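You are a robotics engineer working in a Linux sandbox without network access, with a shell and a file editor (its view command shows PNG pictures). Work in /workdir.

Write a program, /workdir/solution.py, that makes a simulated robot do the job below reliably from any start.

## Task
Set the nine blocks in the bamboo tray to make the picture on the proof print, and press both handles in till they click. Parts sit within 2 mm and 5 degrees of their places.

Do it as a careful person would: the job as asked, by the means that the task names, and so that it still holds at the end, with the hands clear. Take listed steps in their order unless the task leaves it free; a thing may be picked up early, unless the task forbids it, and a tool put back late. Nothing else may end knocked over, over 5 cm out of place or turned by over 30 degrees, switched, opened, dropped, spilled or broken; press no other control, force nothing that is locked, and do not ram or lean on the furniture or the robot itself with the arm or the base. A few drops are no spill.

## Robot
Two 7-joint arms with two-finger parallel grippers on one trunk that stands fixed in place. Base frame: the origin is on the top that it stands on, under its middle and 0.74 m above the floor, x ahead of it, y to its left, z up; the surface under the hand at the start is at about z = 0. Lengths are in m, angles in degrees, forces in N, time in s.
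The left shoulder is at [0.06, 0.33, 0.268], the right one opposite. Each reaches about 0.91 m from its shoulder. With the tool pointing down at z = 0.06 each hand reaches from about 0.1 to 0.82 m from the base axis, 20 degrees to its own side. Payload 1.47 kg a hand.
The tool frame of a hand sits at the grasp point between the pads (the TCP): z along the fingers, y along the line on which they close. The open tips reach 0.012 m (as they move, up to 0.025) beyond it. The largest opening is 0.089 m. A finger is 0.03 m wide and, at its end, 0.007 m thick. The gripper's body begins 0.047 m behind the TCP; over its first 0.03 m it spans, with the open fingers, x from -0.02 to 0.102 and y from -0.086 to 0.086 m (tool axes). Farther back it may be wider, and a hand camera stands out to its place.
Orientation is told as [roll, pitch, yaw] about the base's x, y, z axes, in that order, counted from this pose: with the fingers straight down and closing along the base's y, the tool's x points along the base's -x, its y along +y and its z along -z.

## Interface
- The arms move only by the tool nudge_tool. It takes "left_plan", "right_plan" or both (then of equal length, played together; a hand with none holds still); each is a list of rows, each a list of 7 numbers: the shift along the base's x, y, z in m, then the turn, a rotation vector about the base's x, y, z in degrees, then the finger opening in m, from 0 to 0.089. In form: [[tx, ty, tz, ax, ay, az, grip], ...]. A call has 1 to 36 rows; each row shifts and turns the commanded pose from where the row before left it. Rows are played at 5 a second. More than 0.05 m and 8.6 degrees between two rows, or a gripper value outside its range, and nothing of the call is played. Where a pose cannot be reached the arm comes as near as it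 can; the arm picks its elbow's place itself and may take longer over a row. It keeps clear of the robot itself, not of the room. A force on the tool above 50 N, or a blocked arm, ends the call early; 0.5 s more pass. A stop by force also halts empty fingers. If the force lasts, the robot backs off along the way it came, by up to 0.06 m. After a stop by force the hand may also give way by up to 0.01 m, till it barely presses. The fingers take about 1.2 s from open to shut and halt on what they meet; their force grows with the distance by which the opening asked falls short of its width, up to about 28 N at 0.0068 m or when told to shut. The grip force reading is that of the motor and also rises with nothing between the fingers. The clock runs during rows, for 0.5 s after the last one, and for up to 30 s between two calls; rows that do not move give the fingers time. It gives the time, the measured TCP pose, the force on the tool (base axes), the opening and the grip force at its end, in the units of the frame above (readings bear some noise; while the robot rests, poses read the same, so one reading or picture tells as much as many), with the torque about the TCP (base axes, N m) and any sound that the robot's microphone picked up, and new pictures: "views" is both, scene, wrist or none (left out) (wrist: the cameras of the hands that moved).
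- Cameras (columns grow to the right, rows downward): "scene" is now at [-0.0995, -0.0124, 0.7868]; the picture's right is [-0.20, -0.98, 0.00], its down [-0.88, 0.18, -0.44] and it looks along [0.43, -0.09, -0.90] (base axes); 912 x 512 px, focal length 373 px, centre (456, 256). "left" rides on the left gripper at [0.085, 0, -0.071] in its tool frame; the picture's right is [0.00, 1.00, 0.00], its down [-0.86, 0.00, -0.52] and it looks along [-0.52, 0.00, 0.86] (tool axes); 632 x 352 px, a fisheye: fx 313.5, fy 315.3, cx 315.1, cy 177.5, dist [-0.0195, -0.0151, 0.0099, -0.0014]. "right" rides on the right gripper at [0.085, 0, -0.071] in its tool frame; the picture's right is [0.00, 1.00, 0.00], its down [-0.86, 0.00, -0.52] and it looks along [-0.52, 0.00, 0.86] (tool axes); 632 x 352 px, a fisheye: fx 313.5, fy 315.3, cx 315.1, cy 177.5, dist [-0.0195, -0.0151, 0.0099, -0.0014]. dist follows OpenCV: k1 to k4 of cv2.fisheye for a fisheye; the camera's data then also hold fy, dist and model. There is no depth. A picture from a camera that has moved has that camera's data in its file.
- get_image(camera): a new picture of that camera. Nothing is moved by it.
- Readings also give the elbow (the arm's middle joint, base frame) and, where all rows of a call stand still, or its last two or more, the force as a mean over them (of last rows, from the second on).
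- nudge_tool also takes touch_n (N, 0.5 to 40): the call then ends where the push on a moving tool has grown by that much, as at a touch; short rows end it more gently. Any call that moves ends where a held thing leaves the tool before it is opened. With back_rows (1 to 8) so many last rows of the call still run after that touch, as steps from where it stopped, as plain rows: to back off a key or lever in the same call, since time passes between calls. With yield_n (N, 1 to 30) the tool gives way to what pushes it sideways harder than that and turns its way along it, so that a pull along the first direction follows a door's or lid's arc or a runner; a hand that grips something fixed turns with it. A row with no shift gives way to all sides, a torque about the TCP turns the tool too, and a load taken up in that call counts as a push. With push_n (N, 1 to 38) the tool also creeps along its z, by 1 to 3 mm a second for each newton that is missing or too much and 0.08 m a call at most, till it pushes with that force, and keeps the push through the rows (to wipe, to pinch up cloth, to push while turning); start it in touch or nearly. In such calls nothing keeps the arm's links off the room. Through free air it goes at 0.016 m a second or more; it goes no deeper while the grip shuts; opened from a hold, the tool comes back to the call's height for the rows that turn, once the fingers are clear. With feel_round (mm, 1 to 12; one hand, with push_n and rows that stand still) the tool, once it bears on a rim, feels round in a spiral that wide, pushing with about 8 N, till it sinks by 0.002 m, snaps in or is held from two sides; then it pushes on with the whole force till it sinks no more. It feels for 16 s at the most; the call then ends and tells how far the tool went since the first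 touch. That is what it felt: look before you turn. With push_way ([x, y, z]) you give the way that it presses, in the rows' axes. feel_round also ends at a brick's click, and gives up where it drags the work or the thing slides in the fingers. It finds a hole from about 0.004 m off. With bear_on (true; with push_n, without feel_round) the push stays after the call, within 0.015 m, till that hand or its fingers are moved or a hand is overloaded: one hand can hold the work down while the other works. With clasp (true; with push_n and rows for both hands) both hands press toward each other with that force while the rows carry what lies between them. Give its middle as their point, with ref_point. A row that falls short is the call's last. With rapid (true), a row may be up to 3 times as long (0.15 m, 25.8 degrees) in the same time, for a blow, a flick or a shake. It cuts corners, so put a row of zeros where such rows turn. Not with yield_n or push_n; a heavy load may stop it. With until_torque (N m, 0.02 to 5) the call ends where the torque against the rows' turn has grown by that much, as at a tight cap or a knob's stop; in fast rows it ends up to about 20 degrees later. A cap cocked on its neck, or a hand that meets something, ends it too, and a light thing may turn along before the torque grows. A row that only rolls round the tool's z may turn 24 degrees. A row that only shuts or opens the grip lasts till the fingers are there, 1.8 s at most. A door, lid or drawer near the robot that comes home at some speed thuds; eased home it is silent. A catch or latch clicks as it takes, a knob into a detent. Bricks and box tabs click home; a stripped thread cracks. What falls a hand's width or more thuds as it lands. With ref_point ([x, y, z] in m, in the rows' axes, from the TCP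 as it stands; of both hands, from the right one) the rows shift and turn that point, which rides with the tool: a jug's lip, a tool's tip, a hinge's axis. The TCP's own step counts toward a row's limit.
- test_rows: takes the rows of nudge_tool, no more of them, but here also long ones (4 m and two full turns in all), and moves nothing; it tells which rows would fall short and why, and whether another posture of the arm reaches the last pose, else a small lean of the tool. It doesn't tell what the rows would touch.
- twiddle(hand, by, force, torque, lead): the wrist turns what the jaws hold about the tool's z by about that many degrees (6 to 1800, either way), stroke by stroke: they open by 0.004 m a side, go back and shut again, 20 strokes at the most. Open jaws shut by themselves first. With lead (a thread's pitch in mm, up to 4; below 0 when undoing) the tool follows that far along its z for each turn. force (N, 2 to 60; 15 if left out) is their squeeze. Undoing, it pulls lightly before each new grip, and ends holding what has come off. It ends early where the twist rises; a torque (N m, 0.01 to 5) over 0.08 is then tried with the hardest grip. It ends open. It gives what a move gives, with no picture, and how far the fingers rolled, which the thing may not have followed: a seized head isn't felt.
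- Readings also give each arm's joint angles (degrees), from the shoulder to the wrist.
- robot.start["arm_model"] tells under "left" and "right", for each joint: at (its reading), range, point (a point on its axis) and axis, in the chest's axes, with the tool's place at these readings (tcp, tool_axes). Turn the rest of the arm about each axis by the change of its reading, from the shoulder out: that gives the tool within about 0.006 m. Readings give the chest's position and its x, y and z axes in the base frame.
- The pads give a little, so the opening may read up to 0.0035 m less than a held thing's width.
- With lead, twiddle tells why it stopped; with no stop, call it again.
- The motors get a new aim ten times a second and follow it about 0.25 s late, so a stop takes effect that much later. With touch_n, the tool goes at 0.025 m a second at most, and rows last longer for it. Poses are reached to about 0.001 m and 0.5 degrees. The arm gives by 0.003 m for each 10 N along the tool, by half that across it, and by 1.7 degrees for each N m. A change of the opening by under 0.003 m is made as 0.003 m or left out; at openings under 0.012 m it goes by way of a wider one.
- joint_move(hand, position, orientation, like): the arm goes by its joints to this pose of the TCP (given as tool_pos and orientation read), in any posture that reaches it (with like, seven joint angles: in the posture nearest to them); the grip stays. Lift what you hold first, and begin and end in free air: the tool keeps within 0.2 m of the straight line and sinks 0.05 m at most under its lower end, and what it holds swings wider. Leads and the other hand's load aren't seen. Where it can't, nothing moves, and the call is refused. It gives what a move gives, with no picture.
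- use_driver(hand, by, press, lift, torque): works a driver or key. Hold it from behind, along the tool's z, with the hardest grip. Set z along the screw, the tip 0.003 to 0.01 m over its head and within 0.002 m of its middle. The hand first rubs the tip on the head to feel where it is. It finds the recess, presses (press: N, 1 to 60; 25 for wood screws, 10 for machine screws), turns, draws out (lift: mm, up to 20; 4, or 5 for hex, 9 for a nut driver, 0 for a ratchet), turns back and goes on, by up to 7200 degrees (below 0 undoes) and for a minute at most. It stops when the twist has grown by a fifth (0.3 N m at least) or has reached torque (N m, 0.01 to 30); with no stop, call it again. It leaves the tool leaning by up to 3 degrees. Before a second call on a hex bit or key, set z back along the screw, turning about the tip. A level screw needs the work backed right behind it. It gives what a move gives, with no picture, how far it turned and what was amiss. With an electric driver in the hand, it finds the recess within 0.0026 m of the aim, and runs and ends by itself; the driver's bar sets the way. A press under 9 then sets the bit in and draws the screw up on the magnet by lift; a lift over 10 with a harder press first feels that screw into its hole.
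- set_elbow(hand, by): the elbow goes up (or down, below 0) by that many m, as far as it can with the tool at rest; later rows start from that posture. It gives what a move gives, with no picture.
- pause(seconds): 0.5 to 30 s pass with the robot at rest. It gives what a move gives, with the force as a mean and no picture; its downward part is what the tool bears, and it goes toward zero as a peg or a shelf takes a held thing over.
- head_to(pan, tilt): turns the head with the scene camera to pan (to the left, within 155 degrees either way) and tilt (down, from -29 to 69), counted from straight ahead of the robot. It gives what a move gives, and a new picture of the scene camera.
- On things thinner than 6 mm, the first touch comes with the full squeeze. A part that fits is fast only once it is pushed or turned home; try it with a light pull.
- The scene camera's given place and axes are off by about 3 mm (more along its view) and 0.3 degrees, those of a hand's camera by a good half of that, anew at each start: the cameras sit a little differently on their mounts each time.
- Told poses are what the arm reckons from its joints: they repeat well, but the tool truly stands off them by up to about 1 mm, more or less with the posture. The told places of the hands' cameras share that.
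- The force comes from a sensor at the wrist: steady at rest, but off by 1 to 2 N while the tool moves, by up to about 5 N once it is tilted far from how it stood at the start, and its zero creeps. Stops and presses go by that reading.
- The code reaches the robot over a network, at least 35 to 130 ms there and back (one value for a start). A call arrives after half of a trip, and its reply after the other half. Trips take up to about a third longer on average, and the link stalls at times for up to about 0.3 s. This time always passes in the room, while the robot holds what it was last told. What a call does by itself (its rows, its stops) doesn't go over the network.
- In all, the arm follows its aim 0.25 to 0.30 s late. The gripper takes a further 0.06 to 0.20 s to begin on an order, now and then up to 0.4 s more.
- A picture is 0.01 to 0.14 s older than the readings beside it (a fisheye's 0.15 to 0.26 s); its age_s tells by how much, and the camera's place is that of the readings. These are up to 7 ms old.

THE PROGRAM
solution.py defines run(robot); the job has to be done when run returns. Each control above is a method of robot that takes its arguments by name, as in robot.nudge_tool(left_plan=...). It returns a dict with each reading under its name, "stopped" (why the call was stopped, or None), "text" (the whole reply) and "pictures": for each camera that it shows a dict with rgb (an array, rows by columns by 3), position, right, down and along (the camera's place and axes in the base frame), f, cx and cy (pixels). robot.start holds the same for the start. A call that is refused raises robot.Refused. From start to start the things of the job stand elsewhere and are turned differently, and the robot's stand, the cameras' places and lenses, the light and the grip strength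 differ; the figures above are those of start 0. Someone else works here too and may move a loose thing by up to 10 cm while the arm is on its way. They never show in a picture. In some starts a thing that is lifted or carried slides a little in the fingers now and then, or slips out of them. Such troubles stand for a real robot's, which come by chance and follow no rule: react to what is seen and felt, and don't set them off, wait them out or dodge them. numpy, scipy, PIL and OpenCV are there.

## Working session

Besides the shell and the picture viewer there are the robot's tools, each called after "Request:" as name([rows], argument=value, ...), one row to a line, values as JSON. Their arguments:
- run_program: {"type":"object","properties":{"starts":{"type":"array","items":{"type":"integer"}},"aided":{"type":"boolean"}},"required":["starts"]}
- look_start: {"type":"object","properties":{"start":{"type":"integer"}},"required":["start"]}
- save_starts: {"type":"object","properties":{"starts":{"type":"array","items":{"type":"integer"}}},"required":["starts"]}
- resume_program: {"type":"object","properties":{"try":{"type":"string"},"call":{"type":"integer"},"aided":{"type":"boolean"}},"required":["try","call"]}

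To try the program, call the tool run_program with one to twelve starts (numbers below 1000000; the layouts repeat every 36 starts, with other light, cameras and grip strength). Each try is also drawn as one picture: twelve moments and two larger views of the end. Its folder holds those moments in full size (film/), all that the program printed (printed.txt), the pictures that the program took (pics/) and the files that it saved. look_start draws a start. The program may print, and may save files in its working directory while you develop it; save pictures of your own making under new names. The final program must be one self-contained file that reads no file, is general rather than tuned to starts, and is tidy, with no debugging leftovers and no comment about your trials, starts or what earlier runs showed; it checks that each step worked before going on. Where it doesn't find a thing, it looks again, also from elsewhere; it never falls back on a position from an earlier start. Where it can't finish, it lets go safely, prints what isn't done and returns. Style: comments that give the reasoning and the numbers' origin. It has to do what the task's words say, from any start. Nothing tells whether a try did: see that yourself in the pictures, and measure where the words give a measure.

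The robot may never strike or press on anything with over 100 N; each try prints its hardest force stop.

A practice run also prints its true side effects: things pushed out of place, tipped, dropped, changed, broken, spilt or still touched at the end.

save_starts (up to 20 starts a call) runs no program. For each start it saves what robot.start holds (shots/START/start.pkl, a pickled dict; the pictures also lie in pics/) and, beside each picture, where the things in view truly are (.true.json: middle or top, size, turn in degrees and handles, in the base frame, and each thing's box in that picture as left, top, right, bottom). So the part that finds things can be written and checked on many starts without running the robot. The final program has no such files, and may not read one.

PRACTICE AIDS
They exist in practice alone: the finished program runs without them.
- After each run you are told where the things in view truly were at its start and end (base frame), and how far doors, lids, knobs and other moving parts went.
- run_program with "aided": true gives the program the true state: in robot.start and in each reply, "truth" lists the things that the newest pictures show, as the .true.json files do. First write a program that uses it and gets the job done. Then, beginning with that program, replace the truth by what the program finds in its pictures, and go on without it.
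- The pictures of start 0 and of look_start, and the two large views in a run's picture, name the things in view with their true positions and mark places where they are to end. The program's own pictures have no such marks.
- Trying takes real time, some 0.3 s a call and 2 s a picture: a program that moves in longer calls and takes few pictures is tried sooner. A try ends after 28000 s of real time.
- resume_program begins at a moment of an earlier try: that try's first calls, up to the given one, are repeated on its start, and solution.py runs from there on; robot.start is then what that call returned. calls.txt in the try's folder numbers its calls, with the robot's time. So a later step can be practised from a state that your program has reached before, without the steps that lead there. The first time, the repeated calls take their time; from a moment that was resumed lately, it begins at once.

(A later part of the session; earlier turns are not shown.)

Request:
run_program(starts=[185,186,187,188,189,190,191,192,193,194,195,218])

```text
start 185: the program ran to its end; ended at 1035 s after 701 calls; force stops 0; side effects: none; picture: runs/052_start185/film.png
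truly, at the start (base frame, m): bamboo tray middle [0.315, -0.2, 0.019], turned -90.0 degrees; blue picture block middle [0.187, -0.389, 0.017], turned -148.0 degrees; white picture block middle [0.325, 0.042, 0.017], turned 77.0 degrees; yellow picture block middle [0.452, -0.023, 0.013], turned -12.0 degrees; green picture block middle [0.378, -0.599, 0.006], turned 89.0 degrees; red picture block middle [0.419, 0.049, 0.017], turned -73.0 degrees; orange picture block middle [0.223, 0.069, 0.017], turned 158.0 degrees; teal picture block middle [0.459, -0.346, 0.012], turned -10.0 degrees; purple picture block middle [0.112, -0.049, 0.006], turned -26.0 degrees; pink picture block middle [0.287, 0.16, 0.014], turned -68.0 degrees; tray handle middle [0.405, -0.496, 0.018], turned -6.0 degrees; tray handle middle [0.263, -0.599, 0.007], turned -31.0 degrees; proof print middle [0.61, -0.256, 0.133], turned -96.0 degrees; picture work board middle [0.31, -0.2, 0.011], turned -90.0 degrees
truly, at the end (base frame, m): bamboo tray middle [0.314, -0.2, 0.019], turned -90.0 degrees; blue picture block middle [0.374, -0.14, 0.029], turned -90.0 degrees; white picture block middle [0.374, -0.201, 0.029], turned -90.0 degrees; yellow picture block middle [0.373, -0.26, 0.029], turned -90.0 degrees; green picture block middle [0.314, -0.14, 0.029], turned -90.0 degrees; red picture block middle [0.314, -0.2, 0.029], turned -91.0 degrees; orange picture block middle [0.314, -0.26, 0.029], turned -90.0 degrees; teal picture block middle [0.254, -0.14, 0.029], turned -90.0 degrees; purple picture block middle [0.254, -0.2, 0.029], turned -90.0 degrees; pink picture block middle [0.254, -0.26, 0.029], turned -90.0 degrees; tray handle middle [0.313, -0.308, 0.041], turned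 -90.0 degrees; tray handle middle [0.314, -0.092, 0.041], turned -90.0 degrees; white printed t-shirt middle [0.236, 0.466, 0.024], its own corners (two of the hem, then the upper outer ends) [[0.229, 0.495, 0.001], [0.217, 0.473, 0.001], [0.259, 0.416, 0.001], [0.156, 0.482, 0.007]], the middle of its top edge [0.297, 0.466, 0.01], 23% lying open; picture work board middle [0.31, -0.2, 0.011], turned -90.0 degrees
Done: the nine blocks make the picture, and both handles have clicked home.

start 186: the program ran to its end; ended at 1047 s after 672 calls; force stops 0; side effects: none; picture: runs/052_start186/film.png
truly, at the start (base frame, m): bamboo tray middle [0.315, -0.2, 0.019], turned -90.0 degrees; blue picture block middle [0.186, -0.407, 0.017], turned -177.0 degrees; white picture block middle [0.202, 0.105, 0.017], turned 0.0 degrees; yellow picture block middle [0.554, 0.065, 0.006], turned 112.0 degrees; green picture block middle [0.109, -0.582, 0.006], turned 144.0 degrees; red picture block middle [0.461, -0.022, 0.006], turned -179.0 degrees; orange picture block middle [0.349, 0.076, 0.017], turned -50.0 degrees; teal picture block middle [0.407, -0.523, 0.017], turned -72.0 degrees; purple picture block middle [0.28, 0.096, 0.017], turned -88.0 degrees; pink picture block middle [0.271, 0.171, 0.012], turned -5.0 degrees; tray handle middle [0.21, -0.491, 0.018], turned -26.0 degrees; tray handle middle [0.332, -0.594, 0.014], turned -136.0 degrees; proof print middle [0.606, -0.163, 0.133], turned -93.0 degrees; picture work board middle [0.31, -0.2, 0.011], turned -90.0 degrees
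truly, at the end (base frame, m): bamboo tray middle [0.315, -0.2, 0.019], turned -90.0 degrees; blue picture block middle [0.375, -0.14, 0.029], turned -90.0 degrees; white picture block middle [0.376, -0.2, 0.029], turned -90.0 degrees; yellow picture block middle [0.375, -0.26, 0.029], turned -90.0 degrees; green picture block middle [0.316, -0.14, 0.029], turned -90.0 degrees; red picture block middle [0.315, -0.201, 0.029], turned -90.0 degrees; orange picture block middle [0.315, -0.26, 0.029], turned -90.0 degrees; teal picture block middle [0.255, -0.14, 0.029], turned -90.0 degrees; purple picture block middle [0.255, -0.2, 0.029], turned -91.0 degrees; pink picture block middle [0.255, -0.26, 0.029], turned -91.0 degrees; tray handle middle [0.315, -0.092, 0.041], turned 90.0 degrees; tray handle middle [0.315, -0.308, 0.041], turned -90.0 degrees; white printed t-shirt middle [0.236, 0.466, 0.024], its own corners (two of the hem, then the upper outer ends) [[0.229, 0.495, 0.001], [0.217, 0.473, 0.001], [0.259, 0.416, 0.001], [0.156, 0.482, 0.007]], the middle of its top edge [0.297, 0.466, 0.01], 23% lying open; picture work board middle [0.31, -0.2, 0.011], turned -90.0 degrees
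Done: the nine blocks make the picture, and both handles have clicked home.

start 187: the program ran to its end; ended at 956 s after 607 calls; force stops 0; side effects: none; picture: runs/052_start187/film.png
truly, at the start (base frame, m): bamboo tray middle [0.326, -0.027, 0.019], turned -90.0 degrees; blue picture block middle [0.332, -0.391, 0.013], turned 171.0 degrees; white picture block middle [0.255, 0.321, 0.017], turned -48.0 degrees; yellow picture block middle [0.43, 0.199, 0.017], turned -119.0 degrees; green picture block middle [0.188, -0.294, 0.015], turned 15.0 degrees; red picture block middle [0.353, 0.313, 0.017], turned 145.0 degrees; orange picture block middle [0.216, 0.232, 0.017], turned 76.0 degrees; teal picture block middle [0.434, -0.195, 0.017], turned -162.0 degrees; purple picture block middle [0.088, 0.147, 0.006], turned -13.0 degrees; pink picture block middle [0.334, 0.198, 0.017], turned 144.0 degrees; tray handle middle [0.147, -0.162, 0.007], turned 4.0 degrees; tray handle middle [0.403, -0.299, 0.018], turned -177.0 degrees; proof print middle [0.59, 0.017, 0.133], turned -87.0 degrees; picture work board middle [0.321, -0.027, 0.011], turned -90.0 degrees
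truly, at the end (base frame, m): bamboo tray middle [0.326, -0.027, 0.019], turned -90.0 degrees; blue picture block middle [0.386, 0.033, 0.029], turned -90.0 degrees; white picture block middle [0.386, -0.027, 0.029], turned -90.0 degrees; yellow picture block middle [0.386, -0.087, 0.029], turned -90.0 degrees; green picture block middle [0.326, 0.033, 0.029], turned -90.0 degrees; red picture block middle [0.325, -0.027, 0.029], turned -90.0 degrees; orange picture block middle [0.326, -0.087, 0.029], turned -90.0 degrees; teal picture block middle [0.266, 0.033, 0.029], turned -90.0 degrees; purple picture block middle [0.266, -0.026, 0.029], turned -90.0 degrees; pink picture block middle [0.265, -0.087, 0.029], turned -90.0 degrees; tray handle middle [0.326, 0.081, 0.041], turned -90.0 degrees; tray handle middle [0.326, -0.135, 0.041], turned 90.0 degrees
Done: the nine blocks make the picture, and both handles have clicked home.

start 188: the program ran to its end; ended at 956 s after 611 calls; force stops 0; side effects: none; picture: runs/052_start188/film.png
truly, at the start (base frame, m): bamboo tray middle [0.315, -0.15, 0.019], turned -90.0 degrees; blue picture block middle [0.387, -0.35, 0.017], turned -162.0 degrees; white picture block middle [0.518, 0.121, 0.006], turned 51.0 degrees; yellow picture block middle [0.39, 0.092, 0.017], turned -108.0 degrees; green picture block middle [0.183, -0.398, 0.017], turned -141.0 degrees; red picture block middle [0.168, 0.048, 0.013], turned 73.0 degrees; orange picture block middle [0.264, 0.14, 0.017], turned 29.0 degrees; teal picture block middle [0.257, -0.528, 0.012], turned 157.0 degrees; purple picture block middle [0.463, -0.03, 0.006], turned 171.0 degrees; pink picture block middle [0.09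, -0.225, 0.006], turned -162.0 degrees; tray handle middle [0.458, -0.306, 0.014], turned -13.0 degrees; tray handle middle [0.388, -0.467, 0.018], turned -33.0 degrees; proof print middle [0.62, -0.165, 0.133], turned -88.0 degrees; picture work board middle [0.31, -0.15, 0.011], turned -90.0 degrees
truly, at the end (base frame, m): bamboo tray middle [0.315, -0.15, 0.019], turned -90.0 degrees; blue picture block middle [0.375, -0.09, 0.029], turned -90.0 degrees; white picture block middle [0.376, -0.15, 0.029], turned -90.0 degrees; yellow picture block middle [0.376, -0.21, 0.029], turned -90.0 degrees; green picture block middle [0.315, -0.09, 0.029], turned -90.0 degrees; red picture block middle [0.315, -0.15, 0.029], turned -91.0 degrees; orange picture block middle [0.315, -0.21, 0.029], turned -90.0 degrees; teal picture block middle [0.255, -0.09, 0.029], turned -90.0 degrees; purple picture block middle [0.255, -0.15, 0.029], turned -90.0 degrees; pink picture block middle [0.255, -0.21, 0.029], turned -90.0 degrees; tray handle middle [0.315, -0.258, 0.041], turned -90.0 degrees; tray handle middle [0.315, -0.042, 0.041], turned -90.0 degrees; white printed t-shirt middle [0.236, 0.516, 0.024], its own corners (two of the hem, then the upper outer ends) [[0.229, 0.545, 0.001], [0.217, 0.523, 0.001], [0.259, 0.466, 0.001], [0.156, 0.532, 0.007]], the middle of its top edge [0.297, 0.516, 0.01], 23% lying open; picture work board middle [0.31, -0.15, 0.011], turned -90.0 degrees
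Done: the nine blocks make the picture, and both handles have clicked home.

start 189: the program ran to its end; ended at 1163 s after 734 calls; force stops 0; side effects: none; picture: runs/052_start189/film.png
truly, at the start (base frame, m): bamboo tray middle [0.309, -0.076, 0.018], turned -2.0 degrees; blue picture block middle [0.132, -0.12, 0.016], turned -34.0 degrees; white picture block middle [0.191, 0.285, 0.017], turned 80.0 degrees; yellow picture block middle [0.409, 0.088, 0.012], turned -107.0 degrees; green picture block middle [0.117, -0.232, 0.012], turned 103.0 degrees; red picture block middle [0.23, 0.131, 0.017], turned 104.0 degrees; orange picture block middle [0.46, 0.237, 0.006], turned -152.0 degrees; teal picture block middle [0.403, -0.257, 0.012], turned -7.0 degrees; purple picture block middle [0.023, 0.112, 0.006], turned -46.0 degrees; pink picture block middle [0.269, 0.293, 0.017], turned 109.0 degrees; tray handle middle [0.172, -0.363, 0.018], turned 171.0 degrees; tray handle middle [0.351, -0.388, 0.018], turned -152.0 degrees; proof print middle [0.559, -0.079, 0.133], turned -91.0 degrees; picture work board middle [0.26, -0.048, 0.011], turned -90.0 degrees
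truly, at the end (base frame, m): bamboo tray middle [0.307, -0.075, 0.018], turned 0.0 degrees; blue picture block middle [0.248, -0.014, 0.029], turned 0.0 degrees; white picture block middle [0.309, -0.014, 0.028], turned 0.0 degrees; yellow picture block middle [0.368, -0.016, 0.027], turned -1.0 degrees; green picture block middle [0.248, -0.075, 0.029], turned 0.0 degrees; red picture block middle [0.307, -0.075, 0.028], turned -1.0 degrees; orange picture block middle [0.367, -0.076, 0.027], turned -1.0 degrees; teal picture block middle [0.248, -0.134, 0.029], turned 0.0 degrees; purple picture block middle [0.307, -0.135, 0.028], turned 0.0 degrees; pink picture block middle [0.367, -0.136, 0.027], turned 0.0 degrees; tray handle middle [0.416, -0.076, 0.039], turned -1.0 degrees; tray handle middle [0.2, -0.074, 0.041], turned 179.0 degrees
Done: the nine blocks make the picture, and both handles have clicked home.

start 190: the program ran to its end; ended at 1560 s after 1027 calls; force stops 0; side effects: none; picture: runs/052_start190/film.png
truly, at the start (base frame, m): bamboo tray middle [0.346, -0.037, 0.019], turned -90.0 degrees; blue picture block middle [0.447, -0.223, 0.017], turned 175.0 degrees; white picture block middle [0.339, 0.26, 0.017], turned 111.0 degrees; yellow picture block middle [0.416, 0.184, 0.017], turned 104.0 degrees; green picture block middle [0.259, -0.318, 0.017], turned -96.0 degrees; red picture block middle [0.446, 0.306, 0.017], turned 18.0 degrees; orange picture block middle [0.051, 0.162, 0.006], turned -77.0 degrees; teal picture block middle [0.194, -0.186, 0.012], turned 68.0 degrees; purple picture block middle [0.152, 0.211, 0.006], turned 142.0 degrees; pink picture block middle [0.341, 0.168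, 0.017], turned -172.0 degrees; tray handle middle [0.203, -0.311, 0.013], turned -180.0 degrees; tray handle middle [0.307, -0.437, 0.007], turned -42.0 degrees; proof print middle [0.594, 0.021, 0.133], turned -95.0 degrees; picture work board middle [0.341, -0.037, 0.011], turned -90.0 degrees
truly, at the end (base frame, m): bamboo tray middle [0.347, -0.037, 0.019], turned -90.0 degrees; blue picture block middle [0.406, 0.023, 0.029], turned -90.0 degrees; white picture block middle [0.406, -0.037, 0.029], turned -90.0 degrees; yellow picture block middle [0.407, -0.097, 0.029], turned -90.0 degrees; green picture block middle [0.346, 0.023, 0.029], turned -90.0 degrees; red picture block middle [0.346, -0.037, 0.029], turned -90.0 degrees; orange picture block middle [0.346, -0.097, 0.029], turned -90.0 degrees; teal picture block middle [0.287, 0.023, 0.029], turned -90.0 degrees; purple picture block middle [0.287, -0.037, 0.029], turned -90.0 degrees; pink picture block middle [0.287, -0.097, 0.029], turned -90.0 degrees; tray handle middle [0.347, -0.145, 0.041], turned 90.0 degrees; tray handle middle [0.346, 0.071, 0.041], turned -90.0 degrees
Done: the nine blocks make the picture, and both handles have clicked home.

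start 191: the program ran to its end; ended at 1055 s after 709 calls; force stops 0; side effects: none; picture: runs/052_start191/film.png
truly, at the start (base frame, m): bamboo tray middle [0.302, -0.001, 0.019], turned 93.0 degrees; blue picture block middle [0.118, -0.18, 0.006], turned -77.0 degrees; white picture block middle [0.1, 0.176, 0.006], turned 97.0 degrees; yellow picture block middle [0.39, 0.185, 0.017], turned -87.0 degrees; green picture block middle [0.416, -0.295, 0.017], turned -126.0 degrees; red picture block middle [0.456, 0.214, 0.012], turned -176.0 degrees; orange picture block middle [0.425, 0.286, 0.017], turned -83.0 degrees; teal picture block middle [0.333, -0.183, 0.017], turned 137.0 degrees; purple picture block middle [0.351, 0.356, 0.015], turned 2.0 degrees; pink picture block middle [0.219, 0.267, 0.017], turned -1.0 degrees; tray handle middle [0.472, -0.201, 0.007], turned -1.0 degrees; tray handle middle [0.222, -0.359, 0.016], turned -90.0 degrees; proof print middle [0.614, -0.021, 0.133], turned -93.0 degrees; picture work board middle [0.31, 0.0, 0.011], turned -90.0 degrees
truly, at the end (base frame, m): bamboo tray middle [0.302, -0.001, 0.019], turned 93.0 degrees; blue picture block middle [0.359, 0.062, 0.029], turned -88.0 degrees; white picture block middle [0.362, 0.002, 0.029], turned -86.0 degrees; yellow picture block middle [0.366, -0.058, 0.029], turned -87.0 degrees; green picture block middle [0.3, 0.059, 0.029], turned -87.0 degrees; red picture block middle [0.302, 0.0, 0.029], turned -87.0 degrees; orange picture block middle [0.306, -0.061, 0.029], turned -87.0 degrees; teal picture block middle [0.239, 0.056, 0.029], turned -87.0 degrees; purple picture block middle [0.242, -0.004, 0.029], turned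 -87.0 degrees; pink picture block middle [0.245, -0.064, 0.029], turned -87.0 degrees; tray handle middle [0.297, 0.107, 0.041], turned -87.0 degrees; tray handle middle [0.308, -0.109, 0.041], turned 93.0 degrees
Done: the nine blocks make the picture, and both handles have clicked home.

start 192: the program ran to its end; ended at 1061 s after 692 calls; force stops 0; side effects: none; picture: runs/052_start192/film.png
truly, at the start (base frame, m): bamboo tray middle [0.315, -0.1, 0.019], turned -90.0 degrees; blue picture block middle [0.356, -0.285, 0.017], turned 147.0 degrees; white picture block middle [0.475, 0.122, 0.006], turned 160.0 degrees; yellow picture block middle [0.379, 0.28, 0.012], turned -143.0 degrees; green picture block middle [0.19, -0.345, 0.017], turned 26.0 degrees; red picture block middle [0.283, 0.156, 0.017], turned 178.0 degrees; orange picture block middle [0.107, 0.077, 0.006], turned 16.0 degrees; teal picture block middle [0.146, -0.2, 0.006], turned -45.0 degrees; purple picture block middle [0.213, 0.102, 0.017], turned 133.0 degrees; pink picture block middle [0.372, 0.12, 0.017], turned -164.0 degrees; tray handle middle [0.447, -0.296, 0.015], turned -27.0 degrees; tray handle middle [0.243, -0.469, 0.014], turned -63.0 degrees; picture work board middle [0.31, -0.1, 0.011], turned -90.0 degrees; proof print middle [0.608, -0.135, 0.133], turned -91.0 degrees; white printed t-shirt middle [0.236, 0.566, 0.024], its own corners (two of the hem, then the upper outer ends) [[0.229, 0.595, 0.001], [0.217, 0.573, 0.001], [0.259, 0.516, 0.001], [0.155, 0.582, 0.007]], the middle of its top edge [0.297, 0.566, 0.01], 23% lying open
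truly, at the end (base frame, m): bamboo tray middle [0.315, -0.1, 0.019], turned -90.0 degrees; blue picture block middle [0.376, -0.04, 0.029], turned -90.0 degrees; white picture block middle [0.375, -0.101, 0.029], turned -90.0 degrees; yellow picture block middle [0.376, -0.16, 0.029], turned -90.0 degrees; green picture block middle [0.315, -0.04, 0.029], turned -90.0 degrees; red picture block middle [0.315, -0.1, 0.029], turned -90.0 degrees; orange picture block middle [0.315, -0.161, 0.029], turned -90.0 degrees; teal picture block middle [0.255, -0.04, 0.029], turned -89.0 degrees; purple picture block middle [0.255, -0.099, 0.029], turned -90.0 degrees; pink picture block middle [0.256, -0.16, 0.029], turned -89.0 degrees; tray handle middle [0.315, -0.208, 0.041], turned -90.0 degrees; tray handle middle [0.315, 0.008, 0.041], turned -90.0 degrees; white printed t-shirt middle [0.236, 0.566, 0.024], its own corners (two of the hem, then the upper outer ends) [[0.229, 0.595, 0.001], [0.217, 0.573, 0.001], [0.259, 0.516, 0.001], [0.155, 0.582, 0.007]], the middle of its top edge [0.297, 0.566, 0.01], 23% lying open
Done: the nine blocks make the picture, and both handles have clicked home.

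start 193: the program ran to its end; ended at 939 s after 615 calls; force stops 0; side effects: none; picture: runs/052_start193/film.png
truly, at the start (base frame, m): bamboo tray middle [0.315, 0.1, 0.019], turned -90.0 degrees; blue picture block middle [0.371, -0.062, 0.017], turned 173.0 degrees; white picture block middle [0.174, 0.393, 0.014], turned 10.0 degrees; yellow picture block middle [0.359, 0.464, 0.013], turned -72.0 degrees; green picture block middle [0.13, -0.134, 0.006], turned -177.0 degrees; red picture block middle [0.482, 0.409, 0.006], turned -124.0 degrees; orange picture block middle [0.113, 0.02, 0.006], turned -152.0 degrees; teal picture block middle [0.24, -0.104, 0.017], turned 82.0 degrees; purple picture block middle [0.457, 0.278, 0.012], turned -162.0 degrees; pink picture block middle [0.214, 0.323, 0.017], turned -4.0 degrees; tray handle middle [0.423, -0.178, 0.018], turned -3.0 degrees; tray handle middle [0.326, -0.251, 0.028], turned -77.0 degrees; proof print middle [0.612, 0.083, 0.133], turned -90.0 degrees; picture work board middle [0.31, 0.1, 0.011], turned -90.0 degrees; white printed t-shirt middle [0.236, 0.765, 0.024], its own corners (two of the hem, then the upper outer ends) [[0.229, 0.795, 0.001], [0.217, 0.773, 0.001], [0.26, 0.716, 0.001], [0.156, 0.781, 0.007]], the middle of its top edge [0.297, 0.766, 0.01], 23% lying open
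truly, at the end (base frame, m): bamboo tray middle [0.315, 0.1, 0.019], turned -90.0 degrees; blue picture block middle [0.375, 0.159, 0.029], turned -90.0 degrees; white picture block middle [0.375, 0.099, 0.029], turned -90.0 degrees; yellow picture block middle [0.375, 0.04, 0.029], turned -90.0 degrees; green picture block middle [0.315, 0.16, 0.029], turned -90.0 degrees; red picture block middle [0.315, 0.1, 0.029], turned -90.0 degrees; orange picture block middle [0.315, 0.039, 0.029], turned -90.0 degrees; teal picture block middle [0.255, 0.16, 0.029], turned -90.0 degrees; purple picture block middle [0.255, 0.101, 0.029], turned -90.0 degrees; pink picture block middle [0.254, 0.04, 0.029], turned -90.0 degrees; tray handle middle [0.315, 0.208, 0.041], turned 90.0 degrees; tray handle middle [0.315, -0.008, 0.041], turned -90.0 degrees
Done: the nine blocks make the picture, and both handles have clicked home.

start 194: the program ran to its end; ended at 1052 s after 691 calls; force stops 1, the hardest at 67 N; side effects: none; picture: runs/052_start194/film.png
truly, at the start (base frame, m): bamboo tray middle [0.315, 0.0, 0.019], turned -90.0 degrees; blue picture block middle [0.342, -0.198, 0.017], turned -180.0 degrees; white picture block middle [0.44, 0.338, 0.016], turned -133.0 degrees; yellow picture block middle [0.386, 0.243, 0.017], turned -108.0 degrees; green picture block middle [0.132, -0.219, 0.006], turned -34.0 degrees; red picture block middle [0.278, 0.332, 0.017], turned 177.0 degrees; orange picture block middle [0.529, 0.164, 0.006], turned 53.0 degrees; teal picture block middle [0.22, -0.36, 0.014], turned -84.0 degrees; purple picture block middle [0.342, 0.355, 0.015], turned 97.0 degrees; pink picture block middle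 [0.263, 0.258, 0.017], turned -53.0 degrees; tray handle middle [0.139, -0.113, 0.013], turned -146.0 degrees; tray handle middle [0.39, -0.383, 0.013], turned -90.0 degrees; proof print middle [0.593, -0.049, 0.133], turned -80.0 degrees; picture work board middle [0.31, 0.0, 0.011], turned -90.0 degrees
truly, at the end (base frame, m): bamboo tray middle [0.282, 0.004, 0.019], turned -90.0 degrees; blue picture block middle [0.342, 0.064, 0.029], turned -89.0 degrees; white picture block middle [0.342, 0.004, 0.029], turned -89.0 degrees; yellow picture block middle [0.341, -0.057, 0.029], turned -90.0 degrees; green picture block middle [0.282, 0.064, 0.029], turned -91.0 degrees; red picture block middle [0.282, 0.004, 0.029], turned -90.0 degrees; orange picture block middle [0.281, -0.056, 0.029], turned -90.0 degrees; teal picture block middle [0.222, 0.065, 0.029], turned -90.0 degrees; purple picture block middle [0.221, 0.005, 0.029], turned -90.0 degrees; pink picture block middle [0.221, -0.056, 0.029], turned -90.0 degrees; tray handle middle [0.282, 0.112, 0.041], turned -90.0 degrees; tray handle middle [0.281, -0.104, 0.041], turned -90.0 degrees
Done: the nine blocks make the picture, and both handles have clicked home.

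start 195: the program ran to its end; ended at 2168 s after 1192 calls; force stops 0; side effects: none; picture: runs/052_start195/film.png
truly, at the start (base frame, m): bamboo tray middle [0.277, -0.026, 0.019], turned -1.0 degrees; blue picture block middle [0.431, -0.261, 0.006], turned 55.0 degrees; white picture block middle [0.232, 0.279, 0.017], turned -99.0 degrees; yellow picture block middle [0.477, 0.214, 0.006], turned 166.0 degrees; green picture block middle [0.161, -0.239, 0.017], turned 139.0 degrees; red picture block middle [0.388, 0.274, 0.017], turned 147.0 degrees; orange picture block middle [0.187, 0.187, 0.017], turned 41.0 degrees; teal picture block middle [0.286, -0.203, 0.017], turned 97.0 degrees; purple picture block middle [0.313, 0.283, 0.017], turned 167.0 degrees; pink picture block middle [0.349, 0.152, 0.017], turned 148.0 degrees; tray handle middle [0.288, -0.323, 0.035], turned 9.0 degrees; tray handle middle [0.156, -0.17, 0.018], turned 179.0 degrees; proof print middle [0.602, 0.001, 0.133], turned -87.0 degrees; picture work board middle [0.281, -0.042, 0.011], turned -95.0 degrees; white printed t-shirt middle [0.236, 0.665, 0.024], its own corners (two of the hem, then the upper outer ends) [[0.229, 0.695, 0.001], [0.217, 0.673, 0.001], [0.26, 0.616, 0.001], [0.156, 0.681, 0.007]], the middle of its top edge [0.297, 0.666, 0.01], 23% lying open
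truly, at the end (base frame, m): bamboo tray middle [0.277, -0.026, 0.019], turned -1.0 degrees; blue picture block middle [0.218, 0.035, 0.029], turned -1.0 degrees; white picture block middle [0.279, 0.034, 0.029], turned -1.0 degrees; yellow picture block middle [0.338, 0.033, 0.029], turned -1.0 degrees; green picture block middle [0.218, -0.025, 0.029], turned -1.0 degrees; red picture block middle [0.277, -0.026, 0.029], turned -1.0 degrees; orange picture block middle [0.337, -0.027, 0.029], turned -1.0 degrees; teal picture block middle [0.216, -0.084, 0.029], turned -1.0 degrees; purple picture block middle [0.276, -0.086, 0.029], turned -1.0 degrees; pink picture block middle [0.336, -0.088, 0.029], turned -1.0 degrees; tray handle middle [0.169, -0.024, 0.041], turned -1.0 degrees; tray handle middle [0.385, -0.028, 0.041], turned 179.0 degrees
Done: the nine blocks make the picture, and both handles have clicked home.

start 218: the program ran to its end; ended at 1086 s after 718 calls; force stops 0; side effects: none; picture: runs/052_start218/film.png
truly, at the start (base frame, m): bamboo tray middle [0.321, -0.129, 0.019], turned -90.0 degrees; blue picture block middle [0.445, -0.404, 0.015], turned -133.0 degrees; white picture block middle [0.388, 0.128, 0.017], turned -90.0 degrees; yellow picture block middle [0.465, 0.16, 0.012], turned -101.0 degrees; green picture block middle [0.173, -0.275, 0.013], turned 23.0 degrees; red picture block middle [0.356, 0.214, 0.017], turned 11.0 degrees; orange picture block middle [0.233, 0.128, 0.017], turned 79.0 degrees; teal picture block middle [0.34, -0.498, 0.012], turned -75.0 degrees; purple picture block middle [0.323, 0.042, 0.017], turned -113.0 degrees; pink picture block middle [0.089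, 0.056, 0.006], turned 46.0 degrees; tray handle middle [0.494, -0.321, 0.007], turned 92.0 degrees; tray handle middle [0.216, -0.447, 0.018], turned -173.0 degrees; proof print middle [0.607, -0.062, 0.133], turned -97.0 degrees; picture work board middle [0.316, -0.129, 0.011], turned -90.0 degrees
truly, at the end (base frame, m): bamboo tray middle [0.321, -0.129, 0.019], turned -90.0 degrees; blue picture block middle [0.382, -0.07, 0.029], turned -91.0 degrees; white picture block middle [0.381, -0.129, 0.029], turned -91.0 degrees; yellow picture block middle [0.38, -0.189, 0.029], turned -90.0 degrees; green picture block middle [0.321, -0.07, 0.029], turned -91.0 degrees; red picture block middle [0.321, -0.129, 0.029], turned -91.0 degrees; orange picture block middle [0.321, -0.189, 0.029], turned -91.0 degrees; teal picture block middle [0.261, -0.068, 0.029], turned -90.0 degrees; purple picture block middle [0.26, -0.128, 0.029], turned -90.0 degrees; pink picture block middle [0.261, -0.189, 0.029], turned -90.0 degrees; tray handle middle [0.32, -0.237, 0.041], turned 89.0 degrees; tray handle middle [0.322, -0.021, 0.041], turned -90.0 degrees
Done: the nine blocks make the picture, and both handles have clicked home.
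```

```bash
cd /workdir; head -5 runs/052_start194/calls.txt; grep -v -E "s (nudge_tool|joint_move|pause|get_image|test_rows)$" runs/052_start194/calls.txt | head; cat dev.py | head -120; cat exp0.py; cat exp_res.py
```

```text
1 10.2 s nudge_tool
2 11.2 s nudge_tool
3 12.8 s joint_move
4 14.4 s joint_move
5 15.9 s joint_move

# ======================= development hooks (not part of the final program) =======================
import pickle, time, sys
np.set_printoptions(precision=3, suppress=True, linewidth=220)
LOG = open('log.txt', 'w')
COL = 'blue white yellow green red orange teal purple pink'.split()
S = {}
def log(*a):
    print('%6.1f' % S.get('t', 0), *a, file=LOG, flush=True)
def dd(A, B): return np.round(difference(A, B) * [1e3, 1e3, 1e3, 57.3, 57.3, 57.3], 1)
def short(t):
    n = t.name
    return COL[(int(n[13]) - 1) * 3 + int(n[-1]) - 1] if n.startswith('block in') else 'back' if 'face' in n else n
def yw(T): return np.degrees(np.arctan2(-T[0, 1], T[1, 1]))
def ps(T): return '(%.4f %.4f %.4f y%.1f t%.1f)' % (*T[:3, 3], yw(T), tilt(T[:3, 2]))
def truth_err(t, T):
    tr = S.get('truth') or []
    key = {'print': None, 'tray': 'bamboo tray', 'board': None}.get(t.name, 'tray handle' if 'handle' in t.name else short(t) + ' picture block')
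    c = [x for x in tr if x['name'] == key or short(t) == 'back' and 'block' in x['name']]
    if not c: return ''
    x = min(c, key=lambda x: np.linalg.norm(x['centre'] - T[:3, 3]))
    e = (T[:3, 3] - x['centre'] - (.008 * Z if t.name == 'tray' else 0)) * 1e3
    return 'err %.1f %.1f %.1f yaw %.1f tilt %.0f' % (*e, (yw(T) - x['yaw'] + 90) % 180 - 90, x['tilt'])
class Spy:
    def __init__(self, robot): self.r = robot; self.start = robot.start; self.Refused = robot.Refused
    def __getattr__(self, control):
        def f(**a):
            S['n'] = S.get('n', 0) + 1
            try: r = getattr(self.r, control)(**a)
            except self.Refused as e:
                if control == 'joint_move':
                    h = a['hand'] + '_joint angles'; S.setdefault('jm', []).append((a['hand'], S['last'][h], a['like'], None, str(e), 0))
                    log('  REFUSED', S['n'], a['hand'], str(e)[:22], 'from', S['last'][h], 'like', np.round(a['like']))
                else: log('  REFUSED', S['n'], control, e)
                raise
            if r.get('truth'): S['truth'] = r['truth']
            if control == 'get_image': return r
            if control == 'joint_move':
                h = a['hand'] + '_joint angles'; dq = np.abs(np.subtract(r[h], a['like'])).max()
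                S.setdefault('jm', []).append((a['hand'], S['last'][h] if 'last' in S else None, a['like'], r[h], r['stopped'], r['time'] - S.get('t', 0)))
                pickle.dump(S['jm'], open('jm.pkl', 'wb'))
                if dq > 20 and not r['stopped']: log('  POSTURE', S['n'], a['hand'], 'from', S['last'][h], 'like', np.round(a['like']), 'got', r[h], '%.1fs' % (r['time'] - S['t']))
            S['t'] = r['time']; S['last'] = r
            extra = [l for l in r['text'].split('\n') if 'heard' in l or 'short' in l]
            if (r['stopped'] and 'as much as was asked' not in str(r['stopped'])) or extra:
                log('  CALL', S['n'], control, extra, str(r['stopped'])[:110], r['left_tool_pos'], r['right_tool_pos'], *([r['left_ft_force'], r['right_ft_force']] if 'snap' in r['text'] else []))
            return r
        return f
_take = Scene.take_in
def take_in(self, arm, picture):
    k = S['k'] = S.get('k', -1) + 1
    before = {t: (t.pose, t.missing) for t in self.things}; t0 = time.process_time()
    v = _take(self, arm, picture); v.k = k
    ch = []
    for t in self.things:
        p, m = before.get(t, (None, True))
        if t.missing and not m: ch.append('LOST ' + short(t))
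        elif not t.missing and t.in_hand is None and t.seat is None and (m or p is None or apart(p, t.pose)[0] > .006):
            ch.append(('found ' if m else 'MOVED %.0f ' % (1e3 * apart(p, t.pose)[0])) + short(t) + ps(t.pose) + truth_err(t, t.pose))
    log('view', k, 'call', S.get('n', 0), arm.side, 'eye', v.eye, '%.1fs' % (time.process_time() - t0), *ch)
    pickle.dump(dict(pic={a: (cv2.imencode('.png', b)[1] if a == 'rgb' else b) for a, b in picture.items()}, gains=self.gains[arm], offset=self.offsets[arm], side=arm.side, tool=arm.tool, width=arm.width,
                     blocked=(v.blocked.boxes, v.blocked.balls), truth=S.get('truth'),
                     things={short(t): (t.pose, t.missing, t.in_hand, t.seat) for t in self.things}), open('v%03d.pkl' % k, 'wb'))
    return v
Scene.take_in = take_in
_init = Trouble.__init__
def tinit(self, *a):
    Exception.__init__(self, *a); log('  TROUBLE', *a); S.setdefault('tr', []).append(str(a[0]))
Trouble.__init__ = tinit; Slip.__init__ = tinit
def wrap(name, before=None, after=None):
    f = getattr(Job, name)
    def g(self, *a, **k):
        if before: before(self, *a)
        r = f(self, *a, **k)
        if after: after(self, r, *a)
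        return r
    setattr(Job, name, g)
def gs(g): return 'cost %.0f yaw %.0f lean %.0f at %s open %.3f' % (g.cost, np.degrees(np.arctan2(g.at[1, 1], g.at[0, 1])), tilt(-g.at[:3, 2]), g.at[:3, 3], g.opening)
wrap('pick', before=lambda s, p: log('== PICK', short(p)))
wrap('close_on', before=lambda s, a, p, g: log('  close_on', a.side, short(p), ps(p.pose), truth_err(p, p.pose), gs(g)), after=lambda s, r, a, p, g: abs(a.width - p.width) > .0008 and log('  held width', a.width))
wrap('touch_down', after=lambda s, r, a, T, b: log('  touch z %.4f' % a.tool[2, 3], 'off', dd(T, a.tool), 'F', a.force, S['last']['stopped'] is not None))
def _lb(s, a, *v): S['ih'] = a.load.in_hand
wrap('fit_load', before=_lb, after=lambda s, r, a, *v: log('  in hand change', dd(S['ih'], a.load.in_hand), truth_err(a.load, a.load.pose), 'tray', ps(s.tray.pose)))
def _off(s, r, a, *h):
    p = a.load; log('  OFF', min((dd(p.pose, s.tray.pose @ pose(p.depth * Z) @ q) for q in p.seats), key=lambda d: np.abs(d).sum()))
wrap('sight_block', after=_off); wrap('sight_handle', after=_off)
wrap('finger_on', after=lambda s, r, p, *a: S.setdefault('proud', []).append(round(1e3 * r[1], 1)))
wrap('drag_free', before=lambda s, p: log('  DRAG', short(p), ps(p.pose), truth_err(p, p.pose)), after=lambda s, r, p: log('  dragged to', ps(p.pose)))
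wrap('note_seat', before=lambda s, p, seat: log('  SEAT' if seat is not None else '  UNSEAT', short(p), truth_err(p, s.tray.pose @ seat) if seat is not None else ''))
wrap('drops_in', after=lambda s, r, a, seat: log('  drops in', r))
wrap('inspect', before=lambda s: (log('== INSPECT'), S.update(proud=[])), after=lambda s, r: log('  PROUD', np.array(S['proud'])))
wrap('hold_tray', after=lambda s, r, a, seat: log('  HOLD jut %.0f' % (1e3 * (abs((inv(s.board.pose) @ s.tray.pose @ seat)[1, 3]) - BOARD[1])), a.side, ps(a.tool), a.force))
wrap('hand_over', before=lambda s, a: log('  HANDOVER from', a.side), after=lambda s, r, a: log('  handed; width', r.width, 'F', r.force))
wrap('set_aside', before=lambda s, a: log('  SET ASIDE', short(a.load)))
wrap('press', before=lambda s, a: S.update(f0=a.force, p0=a.tool[:3, 3], t0=s.time))
wrap('press_home', before=lambda s, a, p, q: log('  PRESS', ps(p.pose), truth_err(p, p.pose)))
_run = run
TIME_LIMIT = 2200
def run(robot):
    t0 = time.time(); _run(Spy(robot))
    c = collections.Counter(re.sub(r'block in row \d, column \d', 'block', re.sub(r'handle \d', 'handle', t)).replace('the ', '')[:30] for t in S.get('tr', []))
    log('END views', S['k'], 'real %.0f' % (time.time() - t0), dict(c))

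ARM_MODEL = {'left': {'point': [[0.06, 0.33, 0.0], [0.06, 0.33, 0.0], [-0.0378, 0.1843, 0.2347], [0.0086, 0.1911, 0.2583], [0.3372, 0.3147, 0.2627], [0.3372, 0.3147, 0.2627], [0.4056, 0.3477, 0.1656]], 'axis': [[0.0, 0.0, -1.0], [-0.8302, 0.5574, 0.0], [0.3339, 0.4973, -0.8008], [-0.3278, 0.8578, 0.396], [-0.8845, -0.4259, 0.1903], [-0.4337, 0.9011, 0.0009], [0.001, -0.0006, 1.0]], 'range': [[-175.0, 175.0], [-116.0, 118.0], [-175.0, 175.0], [-3.0, 181.0], [-175.0, 175.0], [-95.0, 178.0], [-175.0, 175.0]]}, 'right': {'point': [[0.06, -0.33, 0.0], [0.06, -0.33, 0.0], [0.1496, -0.3082, 0.2781], [0.1881, -0.2757, 0.2632], [0.4659, -0.061, 0.2702], [0.4659, -0.061, 0.2702], [0.5247, -0.0128, 0.1733]], 'axis': [[0.0, 0.0, 1.0], [-0.2362, 0.9717, 0.0], [0.3059, 0.0744, 0.9492], [-0.6081, 0.7823, 0.1347], [0.7568, 0.6226, -0.1991], [-0.6357, 0.772, -0.0022], [0.002, -0.0012, -1.0]], 'range': [[-175.0, 175.0], [-116.0, 118.0], [-175.0, 175.0], [-3.0, 181.0], [-175.0, 175.0], [-95.0, 178.0], [-175.0, 175.0]]}}
_run2 = run
def run(robot):
    if robot.start['time'] > 0:
        print('resumed', robot.start['left_tool_pos'], robot.start['right_tool_pos'], robot.start['stopped'], list(robot.start)[-4:])
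        r = robot.nudge_tool(left_plan=[[0, 0, 0, 0, 0, 0, .089]] * 8, right_plan=[[0, 0, 0, 0, 0, 0, .089]] * 8)
        r['pictures'] = {s: robot.get_image(camera=s)['pictures'][s] for s in ('left', 'right')}
        r['arm_model'] = ARM_MODEL
        robot.start = r
    _run2(robot)
```

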